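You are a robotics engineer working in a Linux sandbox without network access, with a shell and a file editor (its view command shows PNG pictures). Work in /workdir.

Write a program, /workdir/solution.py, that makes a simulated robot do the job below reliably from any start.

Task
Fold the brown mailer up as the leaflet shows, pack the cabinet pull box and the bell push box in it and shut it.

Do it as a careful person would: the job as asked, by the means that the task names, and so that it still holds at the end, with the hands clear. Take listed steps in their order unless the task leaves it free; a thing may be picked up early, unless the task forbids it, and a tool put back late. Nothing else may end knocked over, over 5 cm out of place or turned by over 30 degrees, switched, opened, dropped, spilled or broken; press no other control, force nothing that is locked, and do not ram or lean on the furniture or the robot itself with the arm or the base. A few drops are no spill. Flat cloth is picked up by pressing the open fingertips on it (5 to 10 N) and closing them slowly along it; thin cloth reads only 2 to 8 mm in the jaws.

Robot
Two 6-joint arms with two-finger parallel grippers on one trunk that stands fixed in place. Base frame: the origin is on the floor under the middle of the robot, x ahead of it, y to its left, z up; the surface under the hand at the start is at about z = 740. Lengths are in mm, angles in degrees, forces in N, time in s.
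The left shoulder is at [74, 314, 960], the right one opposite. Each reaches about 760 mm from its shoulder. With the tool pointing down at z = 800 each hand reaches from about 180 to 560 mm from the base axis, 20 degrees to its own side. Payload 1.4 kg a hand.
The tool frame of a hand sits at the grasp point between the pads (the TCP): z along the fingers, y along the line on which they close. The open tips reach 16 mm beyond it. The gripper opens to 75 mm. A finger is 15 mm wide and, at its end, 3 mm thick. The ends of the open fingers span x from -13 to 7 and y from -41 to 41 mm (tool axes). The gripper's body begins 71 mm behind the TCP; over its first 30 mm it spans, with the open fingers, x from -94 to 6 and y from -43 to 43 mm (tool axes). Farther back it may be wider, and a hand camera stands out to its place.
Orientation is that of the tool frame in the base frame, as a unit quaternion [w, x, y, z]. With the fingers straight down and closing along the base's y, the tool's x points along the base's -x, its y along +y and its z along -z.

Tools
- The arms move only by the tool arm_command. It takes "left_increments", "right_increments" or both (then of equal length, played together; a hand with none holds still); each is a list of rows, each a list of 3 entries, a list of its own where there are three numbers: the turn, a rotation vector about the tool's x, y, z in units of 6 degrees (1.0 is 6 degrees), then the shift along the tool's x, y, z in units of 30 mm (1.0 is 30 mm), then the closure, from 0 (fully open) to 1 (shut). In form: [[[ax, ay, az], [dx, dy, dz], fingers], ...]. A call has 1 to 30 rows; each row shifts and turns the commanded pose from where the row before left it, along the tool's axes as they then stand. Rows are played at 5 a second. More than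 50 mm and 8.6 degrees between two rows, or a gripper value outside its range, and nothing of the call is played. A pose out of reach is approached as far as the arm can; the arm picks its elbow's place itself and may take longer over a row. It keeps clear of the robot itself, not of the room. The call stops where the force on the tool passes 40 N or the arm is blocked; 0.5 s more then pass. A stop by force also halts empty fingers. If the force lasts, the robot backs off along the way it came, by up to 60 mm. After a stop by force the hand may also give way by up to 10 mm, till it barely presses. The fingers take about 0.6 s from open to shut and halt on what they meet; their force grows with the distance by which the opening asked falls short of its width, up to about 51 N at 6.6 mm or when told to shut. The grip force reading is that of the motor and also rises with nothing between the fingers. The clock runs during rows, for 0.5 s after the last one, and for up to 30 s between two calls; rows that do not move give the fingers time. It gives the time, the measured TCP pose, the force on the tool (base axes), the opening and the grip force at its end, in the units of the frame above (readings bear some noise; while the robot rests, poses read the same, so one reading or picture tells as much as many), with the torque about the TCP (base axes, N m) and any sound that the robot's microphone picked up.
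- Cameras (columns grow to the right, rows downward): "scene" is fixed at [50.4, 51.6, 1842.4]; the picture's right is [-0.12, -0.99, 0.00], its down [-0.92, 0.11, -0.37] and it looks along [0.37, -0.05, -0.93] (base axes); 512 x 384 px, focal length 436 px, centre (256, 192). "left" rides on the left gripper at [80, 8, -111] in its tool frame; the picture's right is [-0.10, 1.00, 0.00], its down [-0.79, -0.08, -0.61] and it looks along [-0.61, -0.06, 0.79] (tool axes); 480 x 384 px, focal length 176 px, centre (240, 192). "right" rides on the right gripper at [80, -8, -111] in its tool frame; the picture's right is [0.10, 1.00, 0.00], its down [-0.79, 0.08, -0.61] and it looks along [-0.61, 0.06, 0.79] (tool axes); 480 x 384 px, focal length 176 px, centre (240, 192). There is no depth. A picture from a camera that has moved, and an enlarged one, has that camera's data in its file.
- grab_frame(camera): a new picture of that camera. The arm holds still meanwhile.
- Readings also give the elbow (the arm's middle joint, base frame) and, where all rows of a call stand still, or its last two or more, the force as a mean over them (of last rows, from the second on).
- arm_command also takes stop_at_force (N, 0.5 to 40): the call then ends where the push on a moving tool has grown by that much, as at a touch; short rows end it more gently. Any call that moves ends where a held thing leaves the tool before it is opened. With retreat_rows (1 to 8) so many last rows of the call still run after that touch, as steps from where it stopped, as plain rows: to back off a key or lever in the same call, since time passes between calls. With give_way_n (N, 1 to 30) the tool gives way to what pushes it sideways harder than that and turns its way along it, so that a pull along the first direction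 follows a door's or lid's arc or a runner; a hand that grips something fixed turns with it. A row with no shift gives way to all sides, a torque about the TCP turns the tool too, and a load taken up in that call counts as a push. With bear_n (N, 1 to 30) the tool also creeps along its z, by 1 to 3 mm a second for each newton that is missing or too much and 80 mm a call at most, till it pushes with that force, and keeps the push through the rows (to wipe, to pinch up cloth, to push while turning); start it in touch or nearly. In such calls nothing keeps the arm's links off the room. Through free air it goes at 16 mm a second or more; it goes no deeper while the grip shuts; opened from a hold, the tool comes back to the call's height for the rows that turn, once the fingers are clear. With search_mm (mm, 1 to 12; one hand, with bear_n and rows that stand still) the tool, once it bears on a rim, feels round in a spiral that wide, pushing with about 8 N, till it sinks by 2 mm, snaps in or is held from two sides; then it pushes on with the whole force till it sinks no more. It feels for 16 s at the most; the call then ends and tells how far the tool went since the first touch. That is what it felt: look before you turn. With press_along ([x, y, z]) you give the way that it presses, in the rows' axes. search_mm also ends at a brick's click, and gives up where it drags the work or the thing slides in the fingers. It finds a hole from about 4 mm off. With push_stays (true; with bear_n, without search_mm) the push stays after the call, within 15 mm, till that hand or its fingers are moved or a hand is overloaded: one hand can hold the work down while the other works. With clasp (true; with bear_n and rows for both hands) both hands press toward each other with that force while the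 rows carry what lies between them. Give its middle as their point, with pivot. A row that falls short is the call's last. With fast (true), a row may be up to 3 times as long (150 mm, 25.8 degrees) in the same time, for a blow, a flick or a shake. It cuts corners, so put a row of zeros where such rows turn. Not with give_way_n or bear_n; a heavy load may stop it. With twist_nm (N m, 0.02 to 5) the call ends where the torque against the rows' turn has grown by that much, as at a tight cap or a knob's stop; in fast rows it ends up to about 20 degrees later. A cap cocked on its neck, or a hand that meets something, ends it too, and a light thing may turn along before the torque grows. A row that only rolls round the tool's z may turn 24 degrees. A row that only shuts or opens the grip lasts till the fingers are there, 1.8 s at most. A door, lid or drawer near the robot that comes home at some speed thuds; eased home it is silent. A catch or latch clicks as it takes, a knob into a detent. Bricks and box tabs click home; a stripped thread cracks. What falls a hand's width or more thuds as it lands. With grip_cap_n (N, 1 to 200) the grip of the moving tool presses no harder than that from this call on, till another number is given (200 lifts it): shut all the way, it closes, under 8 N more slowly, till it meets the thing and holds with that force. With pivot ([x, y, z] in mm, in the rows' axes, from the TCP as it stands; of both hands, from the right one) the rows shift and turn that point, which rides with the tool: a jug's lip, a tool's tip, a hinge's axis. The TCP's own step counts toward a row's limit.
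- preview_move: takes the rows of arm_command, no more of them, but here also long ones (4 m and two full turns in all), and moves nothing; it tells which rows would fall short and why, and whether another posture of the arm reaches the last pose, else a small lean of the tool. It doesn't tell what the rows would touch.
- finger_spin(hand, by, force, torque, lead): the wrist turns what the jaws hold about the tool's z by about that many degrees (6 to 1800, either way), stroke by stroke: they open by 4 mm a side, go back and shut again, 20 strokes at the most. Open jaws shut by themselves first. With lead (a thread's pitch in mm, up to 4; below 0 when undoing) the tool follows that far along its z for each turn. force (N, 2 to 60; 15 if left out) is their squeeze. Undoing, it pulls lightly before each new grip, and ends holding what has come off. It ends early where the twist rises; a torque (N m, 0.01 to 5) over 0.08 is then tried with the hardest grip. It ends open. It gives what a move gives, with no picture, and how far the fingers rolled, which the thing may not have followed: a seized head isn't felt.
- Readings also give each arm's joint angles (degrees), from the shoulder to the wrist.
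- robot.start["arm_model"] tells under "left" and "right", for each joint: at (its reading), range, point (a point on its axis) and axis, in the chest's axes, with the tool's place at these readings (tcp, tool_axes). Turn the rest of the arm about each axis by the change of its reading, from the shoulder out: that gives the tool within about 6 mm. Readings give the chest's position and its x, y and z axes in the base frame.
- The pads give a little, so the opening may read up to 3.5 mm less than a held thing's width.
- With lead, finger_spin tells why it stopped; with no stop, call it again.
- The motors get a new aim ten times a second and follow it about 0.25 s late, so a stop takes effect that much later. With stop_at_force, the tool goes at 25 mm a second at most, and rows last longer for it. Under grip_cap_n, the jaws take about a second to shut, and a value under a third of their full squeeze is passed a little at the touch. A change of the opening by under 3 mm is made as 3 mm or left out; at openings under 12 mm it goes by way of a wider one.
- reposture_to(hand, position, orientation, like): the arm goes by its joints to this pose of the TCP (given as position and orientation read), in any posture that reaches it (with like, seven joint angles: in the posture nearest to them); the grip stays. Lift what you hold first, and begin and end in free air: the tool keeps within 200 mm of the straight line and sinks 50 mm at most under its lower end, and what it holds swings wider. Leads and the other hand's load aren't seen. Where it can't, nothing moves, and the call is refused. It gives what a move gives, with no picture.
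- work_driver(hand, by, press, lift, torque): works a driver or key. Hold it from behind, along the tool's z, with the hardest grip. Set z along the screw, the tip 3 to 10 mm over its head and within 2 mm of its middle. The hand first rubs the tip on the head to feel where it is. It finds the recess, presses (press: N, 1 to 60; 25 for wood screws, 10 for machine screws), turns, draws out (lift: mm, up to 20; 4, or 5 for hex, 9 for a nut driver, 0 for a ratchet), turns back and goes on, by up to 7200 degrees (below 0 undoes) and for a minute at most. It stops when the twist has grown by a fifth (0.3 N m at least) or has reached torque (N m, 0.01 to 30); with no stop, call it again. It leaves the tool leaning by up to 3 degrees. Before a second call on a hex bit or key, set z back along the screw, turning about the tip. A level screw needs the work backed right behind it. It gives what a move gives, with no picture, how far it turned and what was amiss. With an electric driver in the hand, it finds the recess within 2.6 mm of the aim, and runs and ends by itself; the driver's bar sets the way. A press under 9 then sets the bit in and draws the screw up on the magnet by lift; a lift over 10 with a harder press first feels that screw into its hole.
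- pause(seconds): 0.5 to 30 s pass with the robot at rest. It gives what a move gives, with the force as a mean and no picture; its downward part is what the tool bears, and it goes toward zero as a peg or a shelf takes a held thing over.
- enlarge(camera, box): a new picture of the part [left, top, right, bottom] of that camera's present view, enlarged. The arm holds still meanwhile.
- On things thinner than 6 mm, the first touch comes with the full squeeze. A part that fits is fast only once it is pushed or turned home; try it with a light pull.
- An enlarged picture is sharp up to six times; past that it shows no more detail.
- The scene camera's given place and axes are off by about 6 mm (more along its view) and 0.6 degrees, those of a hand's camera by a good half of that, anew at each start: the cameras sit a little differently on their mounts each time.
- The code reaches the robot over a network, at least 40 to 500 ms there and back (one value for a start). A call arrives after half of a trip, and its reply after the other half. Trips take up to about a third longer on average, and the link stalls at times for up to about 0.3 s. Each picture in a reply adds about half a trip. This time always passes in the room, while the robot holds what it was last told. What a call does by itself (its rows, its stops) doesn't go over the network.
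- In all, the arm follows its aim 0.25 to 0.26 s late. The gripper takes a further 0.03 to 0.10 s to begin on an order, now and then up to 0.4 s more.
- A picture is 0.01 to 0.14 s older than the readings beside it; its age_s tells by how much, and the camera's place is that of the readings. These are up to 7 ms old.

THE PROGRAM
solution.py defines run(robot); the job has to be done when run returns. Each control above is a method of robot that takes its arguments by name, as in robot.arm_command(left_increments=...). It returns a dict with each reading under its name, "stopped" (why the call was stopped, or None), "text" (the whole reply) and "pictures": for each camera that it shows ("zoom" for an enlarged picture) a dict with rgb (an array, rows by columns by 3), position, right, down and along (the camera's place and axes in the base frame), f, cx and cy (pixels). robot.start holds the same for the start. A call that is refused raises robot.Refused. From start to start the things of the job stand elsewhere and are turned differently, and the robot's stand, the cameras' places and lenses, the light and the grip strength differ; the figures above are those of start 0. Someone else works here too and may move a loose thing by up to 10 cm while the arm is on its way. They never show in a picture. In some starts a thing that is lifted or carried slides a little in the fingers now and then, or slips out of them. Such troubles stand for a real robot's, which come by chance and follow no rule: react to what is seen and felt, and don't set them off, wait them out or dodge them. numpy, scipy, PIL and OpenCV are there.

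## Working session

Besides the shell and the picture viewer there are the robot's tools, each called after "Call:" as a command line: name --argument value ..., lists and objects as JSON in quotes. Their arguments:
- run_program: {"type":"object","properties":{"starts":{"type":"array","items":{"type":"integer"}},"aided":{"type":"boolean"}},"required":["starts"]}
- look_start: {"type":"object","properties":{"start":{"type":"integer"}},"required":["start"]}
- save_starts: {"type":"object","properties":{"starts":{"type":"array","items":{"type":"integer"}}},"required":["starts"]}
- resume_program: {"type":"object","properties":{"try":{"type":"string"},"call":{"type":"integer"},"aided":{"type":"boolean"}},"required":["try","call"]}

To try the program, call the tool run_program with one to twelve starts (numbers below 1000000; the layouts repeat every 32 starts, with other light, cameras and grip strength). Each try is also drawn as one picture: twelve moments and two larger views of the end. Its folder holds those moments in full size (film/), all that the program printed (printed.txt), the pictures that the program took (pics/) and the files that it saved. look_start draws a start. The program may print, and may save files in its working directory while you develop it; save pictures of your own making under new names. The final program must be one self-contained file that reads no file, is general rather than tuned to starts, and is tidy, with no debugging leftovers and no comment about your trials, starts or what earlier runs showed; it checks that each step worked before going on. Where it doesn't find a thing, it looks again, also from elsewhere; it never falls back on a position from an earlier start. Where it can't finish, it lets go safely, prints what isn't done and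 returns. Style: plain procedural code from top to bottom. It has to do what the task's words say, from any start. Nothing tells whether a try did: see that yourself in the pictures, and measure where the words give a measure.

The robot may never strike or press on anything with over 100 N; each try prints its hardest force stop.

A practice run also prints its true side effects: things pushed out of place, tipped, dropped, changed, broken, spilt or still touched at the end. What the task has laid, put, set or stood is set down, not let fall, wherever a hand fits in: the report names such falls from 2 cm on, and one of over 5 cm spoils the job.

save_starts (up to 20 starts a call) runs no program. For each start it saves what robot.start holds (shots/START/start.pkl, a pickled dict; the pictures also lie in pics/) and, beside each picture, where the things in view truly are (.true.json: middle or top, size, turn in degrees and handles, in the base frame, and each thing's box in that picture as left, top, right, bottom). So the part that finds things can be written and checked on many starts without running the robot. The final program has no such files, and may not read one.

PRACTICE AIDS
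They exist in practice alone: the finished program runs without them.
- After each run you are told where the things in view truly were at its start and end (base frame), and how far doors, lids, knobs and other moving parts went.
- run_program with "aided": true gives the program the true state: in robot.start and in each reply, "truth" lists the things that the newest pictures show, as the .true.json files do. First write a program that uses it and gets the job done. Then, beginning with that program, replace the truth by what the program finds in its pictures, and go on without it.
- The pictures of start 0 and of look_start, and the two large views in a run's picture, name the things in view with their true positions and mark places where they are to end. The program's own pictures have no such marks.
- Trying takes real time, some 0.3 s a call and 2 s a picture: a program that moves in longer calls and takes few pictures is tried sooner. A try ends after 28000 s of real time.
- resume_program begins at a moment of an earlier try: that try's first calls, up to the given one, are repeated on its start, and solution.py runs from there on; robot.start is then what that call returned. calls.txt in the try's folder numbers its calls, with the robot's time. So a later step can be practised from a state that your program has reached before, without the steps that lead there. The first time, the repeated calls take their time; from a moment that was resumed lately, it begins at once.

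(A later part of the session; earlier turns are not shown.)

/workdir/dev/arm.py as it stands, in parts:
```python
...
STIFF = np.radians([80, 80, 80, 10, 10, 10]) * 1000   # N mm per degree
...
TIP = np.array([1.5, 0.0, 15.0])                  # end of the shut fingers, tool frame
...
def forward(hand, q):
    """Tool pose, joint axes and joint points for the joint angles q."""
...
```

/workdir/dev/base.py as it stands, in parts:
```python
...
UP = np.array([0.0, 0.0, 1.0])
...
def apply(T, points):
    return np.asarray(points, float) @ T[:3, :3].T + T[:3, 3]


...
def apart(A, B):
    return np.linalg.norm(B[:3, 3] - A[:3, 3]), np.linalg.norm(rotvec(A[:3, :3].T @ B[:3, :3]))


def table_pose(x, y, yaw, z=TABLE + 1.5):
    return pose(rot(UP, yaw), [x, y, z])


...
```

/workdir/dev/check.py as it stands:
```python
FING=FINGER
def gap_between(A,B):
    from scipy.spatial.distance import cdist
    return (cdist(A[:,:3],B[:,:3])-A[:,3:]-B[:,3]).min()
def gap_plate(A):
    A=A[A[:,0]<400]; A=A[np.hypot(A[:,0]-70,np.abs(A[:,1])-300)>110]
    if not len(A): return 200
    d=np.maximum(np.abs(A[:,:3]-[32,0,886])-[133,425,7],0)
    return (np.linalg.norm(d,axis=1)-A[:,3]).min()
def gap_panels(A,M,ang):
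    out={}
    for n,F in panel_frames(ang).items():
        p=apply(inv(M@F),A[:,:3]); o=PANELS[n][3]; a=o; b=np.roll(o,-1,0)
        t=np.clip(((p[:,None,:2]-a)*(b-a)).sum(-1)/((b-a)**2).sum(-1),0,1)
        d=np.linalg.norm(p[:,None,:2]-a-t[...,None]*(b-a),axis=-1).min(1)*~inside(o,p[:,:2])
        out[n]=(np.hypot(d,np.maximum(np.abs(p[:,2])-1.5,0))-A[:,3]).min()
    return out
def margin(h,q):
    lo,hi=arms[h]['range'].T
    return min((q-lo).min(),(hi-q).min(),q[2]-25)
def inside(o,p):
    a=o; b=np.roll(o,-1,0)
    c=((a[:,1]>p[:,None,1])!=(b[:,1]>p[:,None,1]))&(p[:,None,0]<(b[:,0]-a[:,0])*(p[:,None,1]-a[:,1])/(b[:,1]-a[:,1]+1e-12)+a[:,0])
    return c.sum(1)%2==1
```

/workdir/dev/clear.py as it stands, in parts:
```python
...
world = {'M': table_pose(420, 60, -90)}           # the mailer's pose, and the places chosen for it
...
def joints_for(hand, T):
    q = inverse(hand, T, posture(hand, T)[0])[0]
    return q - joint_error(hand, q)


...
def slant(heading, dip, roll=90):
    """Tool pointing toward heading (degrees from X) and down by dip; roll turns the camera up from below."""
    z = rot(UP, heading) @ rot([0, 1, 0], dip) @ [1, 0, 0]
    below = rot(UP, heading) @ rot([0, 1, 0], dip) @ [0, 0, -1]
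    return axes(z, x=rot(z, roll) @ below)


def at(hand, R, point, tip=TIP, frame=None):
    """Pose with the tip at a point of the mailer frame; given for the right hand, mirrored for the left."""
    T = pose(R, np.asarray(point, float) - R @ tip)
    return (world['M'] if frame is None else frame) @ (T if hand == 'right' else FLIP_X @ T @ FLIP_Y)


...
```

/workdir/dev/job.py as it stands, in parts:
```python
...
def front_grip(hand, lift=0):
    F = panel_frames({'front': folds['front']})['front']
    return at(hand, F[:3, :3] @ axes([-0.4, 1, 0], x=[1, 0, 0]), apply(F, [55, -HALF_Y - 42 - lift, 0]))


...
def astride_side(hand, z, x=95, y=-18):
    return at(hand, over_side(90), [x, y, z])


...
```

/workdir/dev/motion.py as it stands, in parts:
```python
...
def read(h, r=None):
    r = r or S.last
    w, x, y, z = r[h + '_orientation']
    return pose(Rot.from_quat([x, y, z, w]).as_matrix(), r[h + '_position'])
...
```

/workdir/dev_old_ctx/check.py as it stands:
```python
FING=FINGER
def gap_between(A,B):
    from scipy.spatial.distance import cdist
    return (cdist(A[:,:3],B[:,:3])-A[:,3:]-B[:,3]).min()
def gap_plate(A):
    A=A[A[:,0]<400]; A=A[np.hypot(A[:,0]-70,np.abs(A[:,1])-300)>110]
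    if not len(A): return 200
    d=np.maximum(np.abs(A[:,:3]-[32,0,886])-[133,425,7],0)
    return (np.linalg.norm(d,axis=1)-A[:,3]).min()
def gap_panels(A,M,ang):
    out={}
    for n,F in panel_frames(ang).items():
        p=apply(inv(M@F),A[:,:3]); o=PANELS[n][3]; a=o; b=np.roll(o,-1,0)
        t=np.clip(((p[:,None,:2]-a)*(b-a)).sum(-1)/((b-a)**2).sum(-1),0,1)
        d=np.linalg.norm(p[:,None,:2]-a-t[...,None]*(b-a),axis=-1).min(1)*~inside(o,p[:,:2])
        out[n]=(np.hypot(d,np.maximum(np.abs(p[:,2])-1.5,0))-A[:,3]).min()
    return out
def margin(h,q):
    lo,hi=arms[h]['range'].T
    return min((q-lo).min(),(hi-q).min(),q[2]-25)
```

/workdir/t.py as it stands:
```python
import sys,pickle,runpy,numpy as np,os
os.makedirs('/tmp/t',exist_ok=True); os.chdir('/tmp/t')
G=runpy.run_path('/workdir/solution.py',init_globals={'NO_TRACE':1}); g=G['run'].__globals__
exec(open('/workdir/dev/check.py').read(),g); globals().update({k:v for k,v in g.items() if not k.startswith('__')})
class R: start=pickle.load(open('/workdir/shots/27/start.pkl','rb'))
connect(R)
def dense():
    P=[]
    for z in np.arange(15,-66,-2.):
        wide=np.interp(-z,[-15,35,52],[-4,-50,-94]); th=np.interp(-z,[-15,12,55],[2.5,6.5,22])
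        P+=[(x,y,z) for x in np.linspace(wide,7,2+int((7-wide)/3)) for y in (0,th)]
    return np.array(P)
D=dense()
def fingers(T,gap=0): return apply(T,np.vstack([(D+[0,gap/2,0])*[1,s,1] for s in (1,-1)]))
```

View /workdir/pics/s.png

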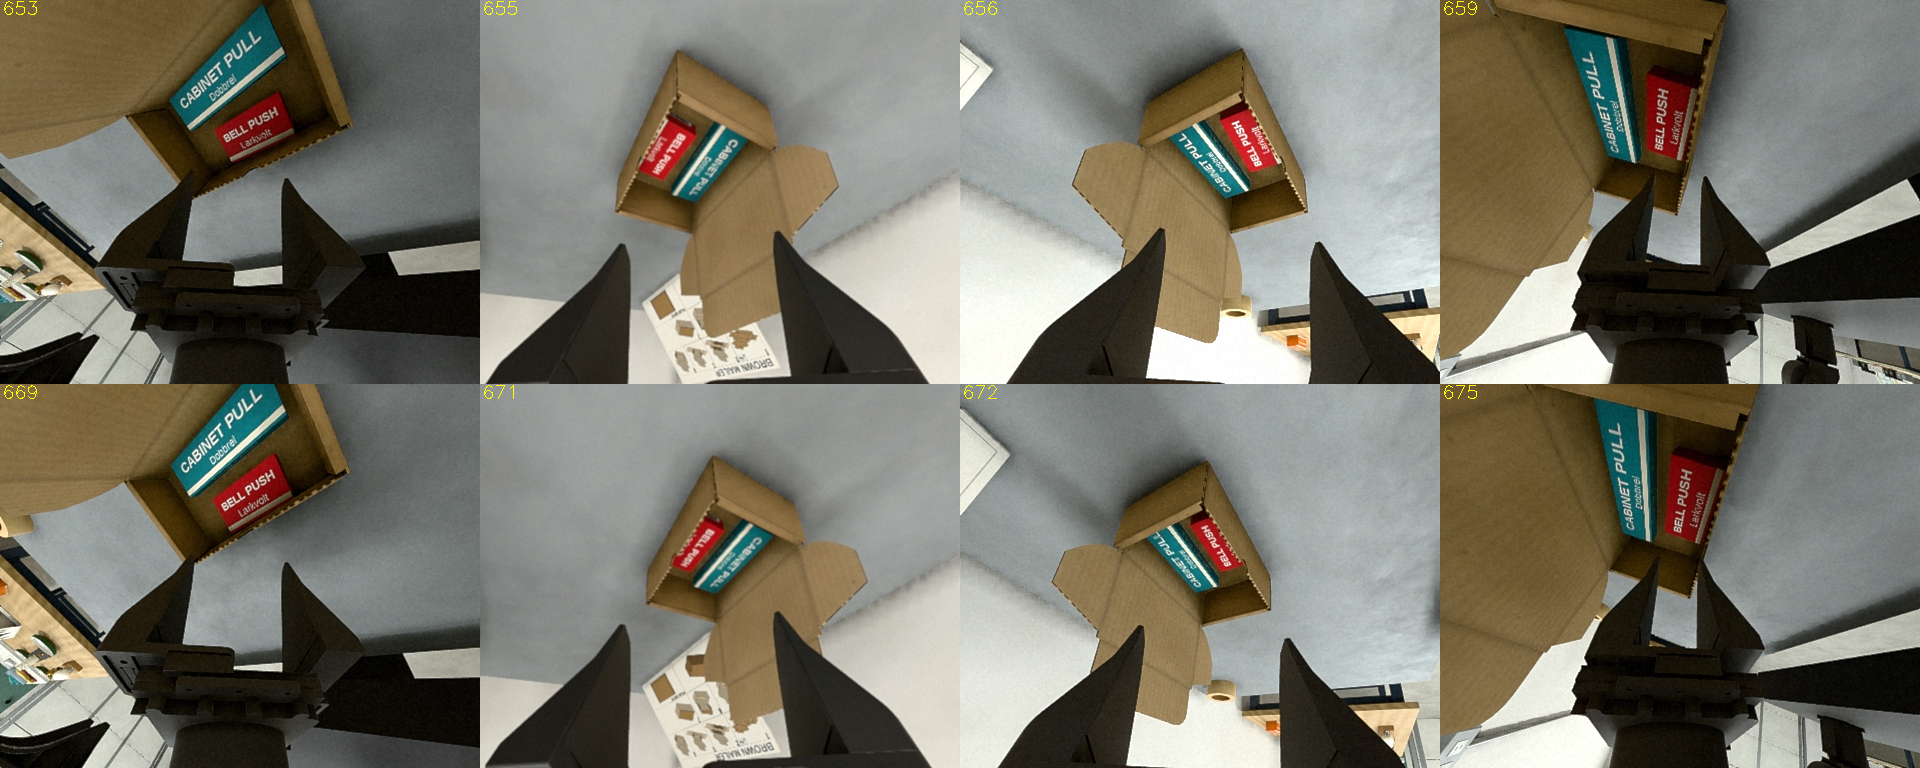

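```bash
cd /workdir; cat > t2.py <<'P'
exec(open('/workdir/t.py').read())
def lean(h,T,F):
    q=joints_for(h,T); P,ax,pt=forward(h,q); l=np.cross(ax,apply(P,TIP)-pt)@(F)/STIFF
    Q=forward(h,q+l)[0]; return np.round(apart(P,Q),1),l.round(1)
for nm,M in (('40',(417,181,-49)),('56',(438,135,-43)),('62',(425,135,-56)),('norm',(415,110,-56))):
    world['M']=table_pose(*M); print(nm,'hold r',lean('right',at('right',slant(143,48,60),[52,-12,1]),-20*UP),'hold l',lean('left',at('left',slant(180,58),[10,25,1]),-20*UP)[0],'press',lean('right',at('right',slant(138,59),[50,-14,17]),-15*UP)[0])
for nm,M in (('19',(430,50,-108)),('1',(437,12,-89))):
    world['M']=table_pose(*M); print(nm,'ear',lean('left',at('left',slant(90,42,0),[95,22,30]),-15*UP),'draw',lean('right',astride_side('right',20),-19*UP)[0], 'front',lean('right',front_grip('right'),-15*UP)[0])
P
python3 t2.py; sed -n '252,262p' runs/057_start56/calls.txt; sed -n '/roll the right/,$p' runs/056_start19/trace.txt | grep -v "head pan" | cut -c1-150 | head -24
```

```text
40 hold r (array([138.1,  20.9]), array([ 0. ,  7.9,  4.3,  6.8, 11.2, -3. ])) hold l [87.9 17.3] press [101.4  15.4]
56 hold r (array([124.8,  18.1]), array([ 0. ,  7.7,  3.9,  3.2, 12.1, -3. ])) hold l [107.   20.3] press [91.8 13.4]
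62 hold r (array([130.9,  20.9]), array([ 0. ,  7.4,  4.1,  7.6, 10.8, -3. ])) hold l [93.3 17.8] press [96.4 15.4]
norm hold r (array([122.4,  20. ]), array([ 0. ,  7. ,  3.8,  7.1, 11. , -3. ])) hold l [97.  18.5] press [90.3 14.8]
19 ear (array([116.9,  21.6]), array([ 0. ,  4.7,  3.2, 13.7, -0.5,  0. ])) draw [72.6 11.9] front [40.5  8.2]
1 ear (array([104. ,  19.6]), array([ 0. ,  4.5,  3. , 11.7, -3.8, -0. ])) draw [81.5 14. ] front [49.6 13.9]
252 546.7 s enlarge
253 550.2 s arm_command
254 554.0 s arm_command
255 554.3 s grab_frame
256 556.7 s arm_command
257 558.0 s arm_command
258 560.2 s arm_command
259 561.6 s arm_command
260 562.7 s reposture_to
261 563.7 s reposture_to
262 564.7 s arm_command
[roll the right side in @504 t=953 cpu=76]
   glance right 194 297 [4.2 0.4]
    . pinch r tip=55,-60,41 err=-0,0,-1 F=1,1,4 g=2 433,2,742,-91,0 back=57 LBE=96 LFE=100 LO=32 RBE=99 RFE=97 RO=31
look #89 0.76 431,52,-106 back=58 front=93 LBE=97 LFE=99 LO=32 LW=-5 RBE=100 RFE=97 RO=31
[roll the right side in @517 t=974 cpu=77]
    . pinch l tip=-91,46,44 err=-1,0,-1 F=4,-2,1 g=2 430,46,742,-108,0 back=58 LBE=97 LFE=100 LO=32 LW=-4 RBE=99 RFE=97
  >> stopped in row 14 (left hand): the arm was blocked; the commanded pose is now the measured one
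   HITCH stopped in row 14 (left hand): the arm was blocked; the commanded pose is now the measured one
look #92 0.76 429,52,-107 back=73 front=92 LBE=93 LFE=97 LO=32 LW=-4 RBE=98 RFE=96 RO=31  ## TRUE 430,46,741,-108,0 d=9 
[roll the right side in @538 t=1005 cpu=79]
    . pinch l tip=-92,34,39 err=1,0,-1 F=5,-1,0 g=2 430,46,741,-107,0 back=74 LFE=98 LO=32 LW=-4 RBE=99 RFE=97
    . upright l tip=-93,17,21 err=2,-6,-8 F=3,-2,19 g=2 430,46,742,-107,0 LFE=98 LO=32 LW=-4 RBE=99 RFE=97
   !! route right -2 106 14
    . roll [37.0, 2.0, 2.0] r tip=193,-23,79 err=-1,-1,6 F=-0,-1,-5 g=31 430,46,742,-108,0 LFE=98 LO=32 LW=-4 RFE=97 RO=42
    . roll [62.0, 4.0, 3.0] r tip=148,-21,111 err=-3,1,5 F=-1,-2,-4 g=49 429,46,742,-108,0 LFE=98 LO=32 LW=-4 RFE=97 RI=3 RO=66 RT=4
    . roll [80.0, 5.0, 4.0] r tip=113,-23,115 err=-1,-1,3 F=-3,-3,2 g=65 429,46,742,-108,0 LFE=98 LO=32 LW=-4 RBE=99 RFE=97 RI=4 RO=82 RT=5
    . roll [90.0, 14.0, 9.0] r tip=83,-27,106 err=-1,-5,-4 F=-4,-5,3 g=71 429,46,742,-108,0 LFE=98 LO=32 LW=-4 RBE=99 RFE=97 RI=12 RT=15
    . roll [90.0, 42.0, 8.0] r tip=67,-27,93 err=1,-5,-6 F=-2,-3,4 g=74 429,46,741,-108,0 LFE=98 LO=32 LW=-4 RBE=99 RFE=97 RI=13 RT=42
    . roll [90.0, 72.0, 8.0] r tip=57,-26,73 err=3,-4,-6 F=-2,-4,5 g=74 429,46,741,-108,0 LFE=98 LO=32 LW=-4 RBE=99 RFE=97 RI=21 RT=66
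    . roll [89.0, 97.0, 14.0] r tip=57,-22,53 err=3,-0,-2 F=0,1,2 g=58 429,46,741,-108,0 LFE=98 LO=32 LW=-4 RBE=99 RFE=97 RI=47 RT=69
    . roll [88.0, 98.0, 38.0] r tip=63,-22,35 err=3,-0,-3 F=-2,-2,2 g=44 429,46,741,-108,0 LFE=98 LO=32 LW=-4 RBE=99 RFE=97 RI=72 RT=69
    . roll [87.0, 97.0, 56.0] r tip=69,-22,28 err=-0,-0,-0 F=-4,-2,2 g=34 429,46,741,-108,0 LFE=98 LO=32 LW=-4 RBE=96 RFE=97 RI=83 RT=69
    . roll [87.0, 95.0, 68.0] r tip=75,-22,26 err=-2,-0,-0 F=-4,-4,1 g=25 429,46,742,-108,0 LFE=98 LO=32 LW=-4 RBE=94 RFE=94 RT=69
    . squeeze r tip=97,-16,13 err=2,2,-0 F=3,3,0 g=9 429,46,742,-108,0 LFE=98 LO=32 LW=-4 RI=113 RT=67
```

```bash
cd /workdir; wc -l dev/*.py; cat b.sh d.sh; cat dev/base.py dev/arm.py
```

```text
    15 dev/aid.py
   226 dev/arm.py
    85 dev/base.py
    20 dev/cal2.py
    41 dev/calstudy.py
    24 dev/check.py
   158 dev/clear.py
   114 dev/dbg.py
    18 dev/e1.py
    62 dev/e10.py
    18 dev/e11.py
    27 dev/e12.py
    22 dev/e13.py
    15 dev/e14.py
    23 dev/e15.py
    20 dev/e16.py
    28 dev/e17.py
    30 dev/e18.py
    12 dev/e19.py
    23 dev/e2.py
     5 dev/e20.py
    13 dev/e21.py
    17 dev/e22.py
    13 dev/e23.py
    11 dev/e24.py
     9 dev/e25.py
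    19 dev/e3.py
    30 dev/e4.py
    11 dev/e5.py
    36 dev/e6.py
    30 dev/e7.py
    42 dev/e8.py
    38 dev/e9.py
    48 dev/flatfit.py
    27 dev/fric.py
   906 dev/job.py
   873 dev/job_054.py
   855 dev/job_056.py
   482 dev/job_old.py
    30 dev/lib.py
   107 dev/model.py
    67 dev/motion.py
   369 dev/sight.py
   366 dev/sight_056.py
  5385 total
#!/bin/bash
# b.sh "stop prefixes, comma separated" [run:call ...]
cd /workdir/dev; cat base.py model.py arm.py clear.py sight.py job.py dbg.py e25.py > ../solution.py
python3 - "$@" >> ../solution.py <<'P'
import sys,base64,glob
a=sys.argv[1:]
if a and a[0]: print('STOP =',tuple(a[0].split(',')))
if a[1:]: print('RESUME =',[base64.b64encode(open(sorted(glob.glob('/workdir/runs/'+x.split(':')[0]+'*'))[-1]+'/mark_'+x.split(':')[1]+'.pkl','rb').read()).decode() for x in a[1:]])
P
python3 -m py_compile ../solution.py
#!/bin/bash
f(){ python3 dry.py $1 -v 2>&1 | grep -v "'ease'\|^\[ [a-fl-z]\|shut_lid'\] {'[lr]:\(lid\|flap\)\|clamp_wing.*wing': -\?[012]}\|^DONE\|right front ear': 0}" > /tmp/d$1.txt; }
export -f f; echo $@ | tr ' ' '\n' | xargs -P2 -I{} bash -c 'f {}'
for s in $@; do echo "== $s"; cat /tmp/d$s.txt; done
import numpy as np
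import cv2
from scipy.optimize import least_squares
from scipy.spatial.distance import cdist
from scipy.spatial.transform import Rotation

HANDS = ('left', 'right')
SIDE = {'left': -1, 'right': 1}          # sign of X in the mailer frame
OTHER = {'left': 'right', 'right': 'left'}
UP = np.array([0.0, 0.0, 1.0])
TABLE = 740.0


# ---------------------------------------------------------------- geometry
def unit(v):
    v = np.asarray(v, float)
    return v / np.linalg.norm(v)


def pose(R, p):
    T = np.eye(4)
    T[:3, :3], T[:3, 3] = R, p
    return T


def inv(T):
    return pose(T[:3, :3].T, -T[:3, :3].T @ T[:3, 3])


def rot(axis, degrees):
    x, y, z = unit(axis)
    K = np.array([[0, -z, y], [z, 0, -x], [-y, x, 0]])
    a = np.radians(degrees)
    return np.eye(3) + np.sin(a) * K + (1 - np.cos(a)) * K @ K


def rotvec(R):
    return np.degrees(Rotation.from_matrix(R).as_rotvec())


def twist(d):
    """Pose from a shift (mm) and a rotation vector (degrees)."""
    return pose(Rotation.from_rotvec(np.radians(d[3:])).as_matrix(), d[:3])


def apply(T, points):
    return np.asarray(points, float) @ T[:3, :3].T + T[:3, 3]


def shifted(T, v):
    return pose(T[:3, :3], T[:3, 3] + v)


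def axes(z, x=None, y=None):
    """Orientation with the given z, and x or y as near as can be to the one given."""
    z = unit(z)
    if x is not None:
        y = np.cross(z, x)
    x = unit(np.cross(y, z))
    return np.column_stack([x, np.cross(z, x), z])


def between(A, B, s):
    turn = Rotation.from_rotvec(np.radians(rotvec(A[:3, :3].T @ B[:3, :3])) * s).as_matrix()
    return pose(A[:3, :3] @ turn, A[:3, 3] + s * (B[:3, 3] - A[:3, 3]))


def apart(A, B):
    return np.linalg.norm(B[:3, 3] - A[:3, 3]), np.linalg.norm(rotvec(A[:3, :3].T @ B[:3, :3]))


def table_pose(x, y, yaw, z=TABLE + 1.5):
    return pose(rot(UP, yaw), [x, y, z])


def yaw_of(T):
    return np.degrees(np.arctan2(T[1, 0], T[0, 0]))


def nudged(T, x, y, yaw):
    return pose(rot(UP, yaw) @ T[:3, :3], T[:3, 3] + [x, y, 0])


def grid(*ranges):
    return np.stack(np.meshgrid(*ranges, indexing='ij'), -1).reshape(-1, len(ranges)).astype(float)


# ---------------------------------------------------------------- arms
JOINTS = [0, 1, 3, 4, 5, 6]                       # the third listed joint is a dummy
LAG = np.array([0.3, 1.0, 0.8, 0.65, 0.7, 0.6])   # degrees by which friction keeps a joint behind
STIFF = np.radians([80, 80, 80, 10, 10, 10]) * 1000   # N mm per degree
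BACKLASH = np.array([0, 0, 0, 0.24, 0.17, 0.15])
TIP = np.array([1.5, 0.0, 15.0])                  # end of the shut fingers, tool frame
robot = None
last = {}                                         # newest readings
sounds = []
arms = {}


class Hitch(Exception):
    """A step went amiss; it is tried again after a new look."""


class Unfinished(Exception):
    """A step can't be done."""


def forward(hand, q):
    """Tool pose, joint axes and joint points for the joint angles q."""
    arm = arms[hand]
    T, ax, pt = np.eye(4), [], []
    for a, p, turn in zip(arm['axis'], arm['point'], q - arm['at']):
        ax.append(T[:3, :3] @ a)
        pt.append(T[:3, :3] @ p + T[:3, 3])
        R = rot(a, turn)
        T = T @ pose(R, p - R @ p)
    return T @ arm['tool'], np.array(ax), np.array(pt)


def inverse(hand, T, q, limits=True):
    """Joint angles near q for the tool pose T, and by how much (mm) they miss it."""
    q = np.array(q, float)
    low, high = arms[hand]['range'].T
    for _ in range(40):
        P, ax, pt = forward(hand, q)
        e = np.r_[T[:3, 3] - P[:3, 3], 2.6 * rotvec(T[:3, :3] @ P[:3, :3].T)]
        if np.linalg.norm(e) < 0.02:
            break
        J = np.vstack([np.cross(ax, P[:3, 3] - pt).T, 149 * ax.T])
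        step = np.degrees(np.linalg.solve(J.T @ J + 20 * np.eye(6), J.T @ e))
        q += step * min(1, 25 / np.abs(step).max())
        if limits:
            q = np.clip(q, low, high)
    return q, np.linalg.norm(e)


def read_pose(hand):
    w, x, y, z = last[hand + '_orientation']
    return pose(Rotation.from_quat([x, y, z, w]).as_matrix(), last[hand + '_position'])


def read_joints(hand):
    return inverse(hand, read_pose(hand), np.array(last[hand + '_joint angles'])[JOINTS], False)[0]


def joint_error(hand, q, offset=None):
    """True minus read joint angles: the zero offsets, and the play taken up by the hand's weight."""
    T, ax, pt = forward(hand, q)
    weight = np.cross(T[:3, :3] @ [-35, 0, -90] + T[:3, 3] - pt, [0, 0, -0.007])
    play = BACKLASH * np.tanh((weight * ax).sum(1) / 0.1)
    return (arms[hand]['offset'] if offset is None else offset) + play


def tool_pose(hand):
    """Where the tool truly is."""
    q = read_joints(hand)
    return forward(hand, q + joint_error(hand, q))[0]


def given_pose(pic):
    R = np.column_stack([pic['right'], pic['down'], pic['along']])
    return pose(Rotation.from_matrix(R).as_matrix(), pic['position'])


def picture(camera, box=None):
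    if box is None:
        return robot.grab_frame(camera=camera)['pictures'][camera]
    return robot.enlarge(camera=camera, box=box)['pictures']['zoom']


def connect(the_robot):
    global robot
    robot = the_robot
    last.update(robot.start)
    chest = np.array(last['chest position'])
    for hand in HANDS:
        m = robot.start['arm_model'][hand]
        arms[hand] = {k: np.array(m[k], float)[JOINTS] for k in ('axis', 'point', 'at', 'range')}
        arm = arms[hand]
        arm['axis'] /= np.linalg.norm(arm['axis'], axis=1, keepdims=True)
        arm['point'] += chest
        arm['tool'] = pose(Rotation.from_matrix(np.array(m['tool_axes']).T).as_matrix(), m['tcp'] + chest)
        arm.update(offset=np.zeros(6), mount=np.zeros(6), grip=0.0, trim=np.zeros(6), way=np.zeros(6),
                   lean=np.zeros(6), push=np.zeros(3), tip=TIP, load=np.zeros((0, 4)))
        arm.update(sent=read_pose(hand), q=read_joints(hand), camera=inv(read_pose(hand)) @ given_pose(last['pictures'][hand]))


def aim(hand):
    """The true pose that the hand was last sent to."""
    q = arms[hand]['q']
    return forward(hand, q + joint_error(hand, q))[0]


def row_to(hand, q):
    """Command that takes the hand to the read joint angles q, leading each joint by its friction."""
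    arm = arms[hand]
    T, ax, pt = forward(hand, q)
    lean = np.cross(ax, apply(T, arm['tip']) - pt) @ arm['push'] / STIFF
    arm['way'] = np.clip(arm['way'] + (q + lean - arm['q'] - arm['lean']) / 0.25, -1, 1)
    arm.update(q=q, lean=lean)
    return forward(hand, q + lean + LAG * arm['way'] + arm['trim'])[0], float(np.clip(arm['grip'], 0, 1))


def send(commands, again=True, **options):
    """Plays (pose, closure) commands as rows; raises Hitch where a hand meets something or loses its load."""
    rows = {hand: [] for hand in commands}
    for step in zip(*commands.values()):
        gaps = np.array([apart(arms[hand]['sent'], T) for hand, (T, _) in zip(commands, step)]).max(0)
        n = 1 + int(max(gaps[0] / 48, gaps[1] / 8.3))
        for hand, (T, grip) in zip(commands, step):
            for left in range(n, 0, -1):
                D = inv(arms[hand]['sent']) @ between(arms[hand]['sent'], T, 1 / left)
                arms[hand]['sent'] = arms[hand]['sent'] @ D
                rows[hand].append([(rotvec(D[:3, :3]) / 6).tolist(), (D[:3, 3] / 30).tolist(), grip])
            arms[hand]['sent'] = T
    for i in range(0, len(next(iter(rows.values()))), 30):
        reply = robot.arm_command(**{h + '_increments': r[i:i + 30] for h, r in rows.items()}, **options)
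        last.update(reply)
        sounds.append(reply.get('heard') or '')
        remarks(reply)
        if reply['stopped']:
            if again and 'left the tool' in reply['stopped'] and not any(len(arms[h]['load']) for h in HANDS):
                for hand in HANDS:
                    stay(hand)
                return send({h: [row_to(h, arms[h]['q'])] * 3 for h in HANDS}, False, **options)
            for hand in HANDS:
                relax(hand)
            raise Hitch(reply['stopped'])
        if 'out of reach' in reply['text']:
            for hand in rows:
                relax(hand)
            return


def stay(hand):
    """Makes the place where the hand is its commanded one."""
    arms[hand]['sent'] = read_pose(hand)
    try:
        last.update(robot.reposture_to(hand=hand, position=last[hand + '_position'], orientation=last[hand + '_orientation']))
    except robot.Refused as why:
        print('The', hand, 'hand keeps its command:', why)


def relax(hand):
    arms[hand].update(q=read_joints(hand), trim=np.zeros(6), way=np.zeros(6), lean=np.zeros(6), push=np.zeros(3))
    stay(hand)


def move(paths, step=30.0, turn=6.0, grip=None, rest=0, push=None, gap=None, **options):
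    """Takes hands along true poses (hand -> pose or list of poses), in rows of at most step mm."""
    paths = {h: [p] if isinstance(p, np.ndarray) else list(p) for h, p in paths.items()}
    rows = {h: [] for h in paths}
    now = {h: aim(h) for h in paths}
    if grip is not None:
        for h in paths:
            arms[h]['grip'] = grip
    for goals in zip(*paths.values()):
        gaps = np.array([apart(now[h], T) for h, T in zip(paths, goals)]).max(0)
        more = {h: (push or {}).get(h, arms[h]['push']) - arms[h]['push'] for h in paths}
        n = max(1, int(np.ceil(max(gaps[0] / step, gaps[1] / turn, max(map(np.linalg.norm, more.values())) / 3))))
        for h, T in zip(paths, goals):
            for k in range(1, n + 1):
                if gap is not None:
                    arms[h]['grip'] += (1 - gap / 75 - arms[h]['grip']) / (n + 1 - k)
                arms[h]['push'] = arms[h]['push'] + more[h] / n
                error = joint_error(h, arms[h]['q'])
                q, miss = inverse(h, between(now[h], T, k / n), arms[h]['q'] + error)
                dbg(miss > 2 and k == n, '!! out of reach', h, T[:3, 3].round(), round(miss), q.round())
                rows[h].append(row_to(h, q - joint_error(h, q - error)))
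            now[h] = T
    for h in paths:
        rows[h] += [row_to(h, arms[h]['q']) for _ in range(rest)]
    send(rows, **options)


def settle(*hands, within=1.0, tries=4, most=1.5):
    """Trims the command till the hands have truly got to where they were sent."""
    for _ in range(tries):
        rows = {}
        for hand in hands:
            arm = arms[hand]
            if apart(aim(hand), tool_pose(hand))[0] > within:
                miss = arm['q'] - read_joints(hand)
                off = np.abs(miss) > 0.12
                back = off & (np.sign(miss) * arm['way'] < 0.9)
                arm['way'] = np.where(off, np.sign(miss), arm['way'])
                arm['trim'] = np.clip(arm['trim'] + np.where(off & ~back, miss, 0), -most, most)
                rows[hand] = [row_to(hand, arm['q']) for _ in range(2)]
        if not rows:
            break
        send(rows)


def posture(hand, T):
    """Joint angles for the tool pose T from the arm's nominal measures, and the degrees left to the nearest limit."""
    s = SIDE[hand]
    wrist = T[:3, :3] @ [-44.3, 0, -166] + T[:3, 3] - [60, -300 * s, 960]
    yaw = np.degrees(np.arctan2(wrist[1], wrist[0]))
    R = rot(UP, -yaw) @ T[:3, :3]
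    pitch = np.degrees(np.arctan2(R[0, 2], R[2, 2]))
    pitch += 360 * (pitch < -60)
    out = np.hypot(*wrist[:2]) - 20 - 74 * np.sin(np.radians(pitch))
    up = wrist[2] - 74 * np.cos(np.radians(pitch))
    span = np.hypot(out, up)
    bend = np.arccos(np.clip((span ** 2 - 264 ** 2 - 252.3 ** 2) / (2 * 264 * 252.3), -1, 1))
    shoulder = np.degrees(np.arctan2(out, up) - np.arctan2(252.3 * np.sin(bend), 264 + 252.3 * np.cos(bend)))
    elbow = np.degrees(bend) + 13.76
    q = np.array([s * yaw, shoulder, elbow, pitch - shoulder - elbow,
                  90 - s * np.degrees(np.arcsin(R[1, 2])), s * np.degrees(np.arctan2(R[1, 0], R[1, 1]))])
    low, high = arms[hand]['range'].T
    return q, min((q - low).min(), (high - q).min(), (512 - span) / 2)
```

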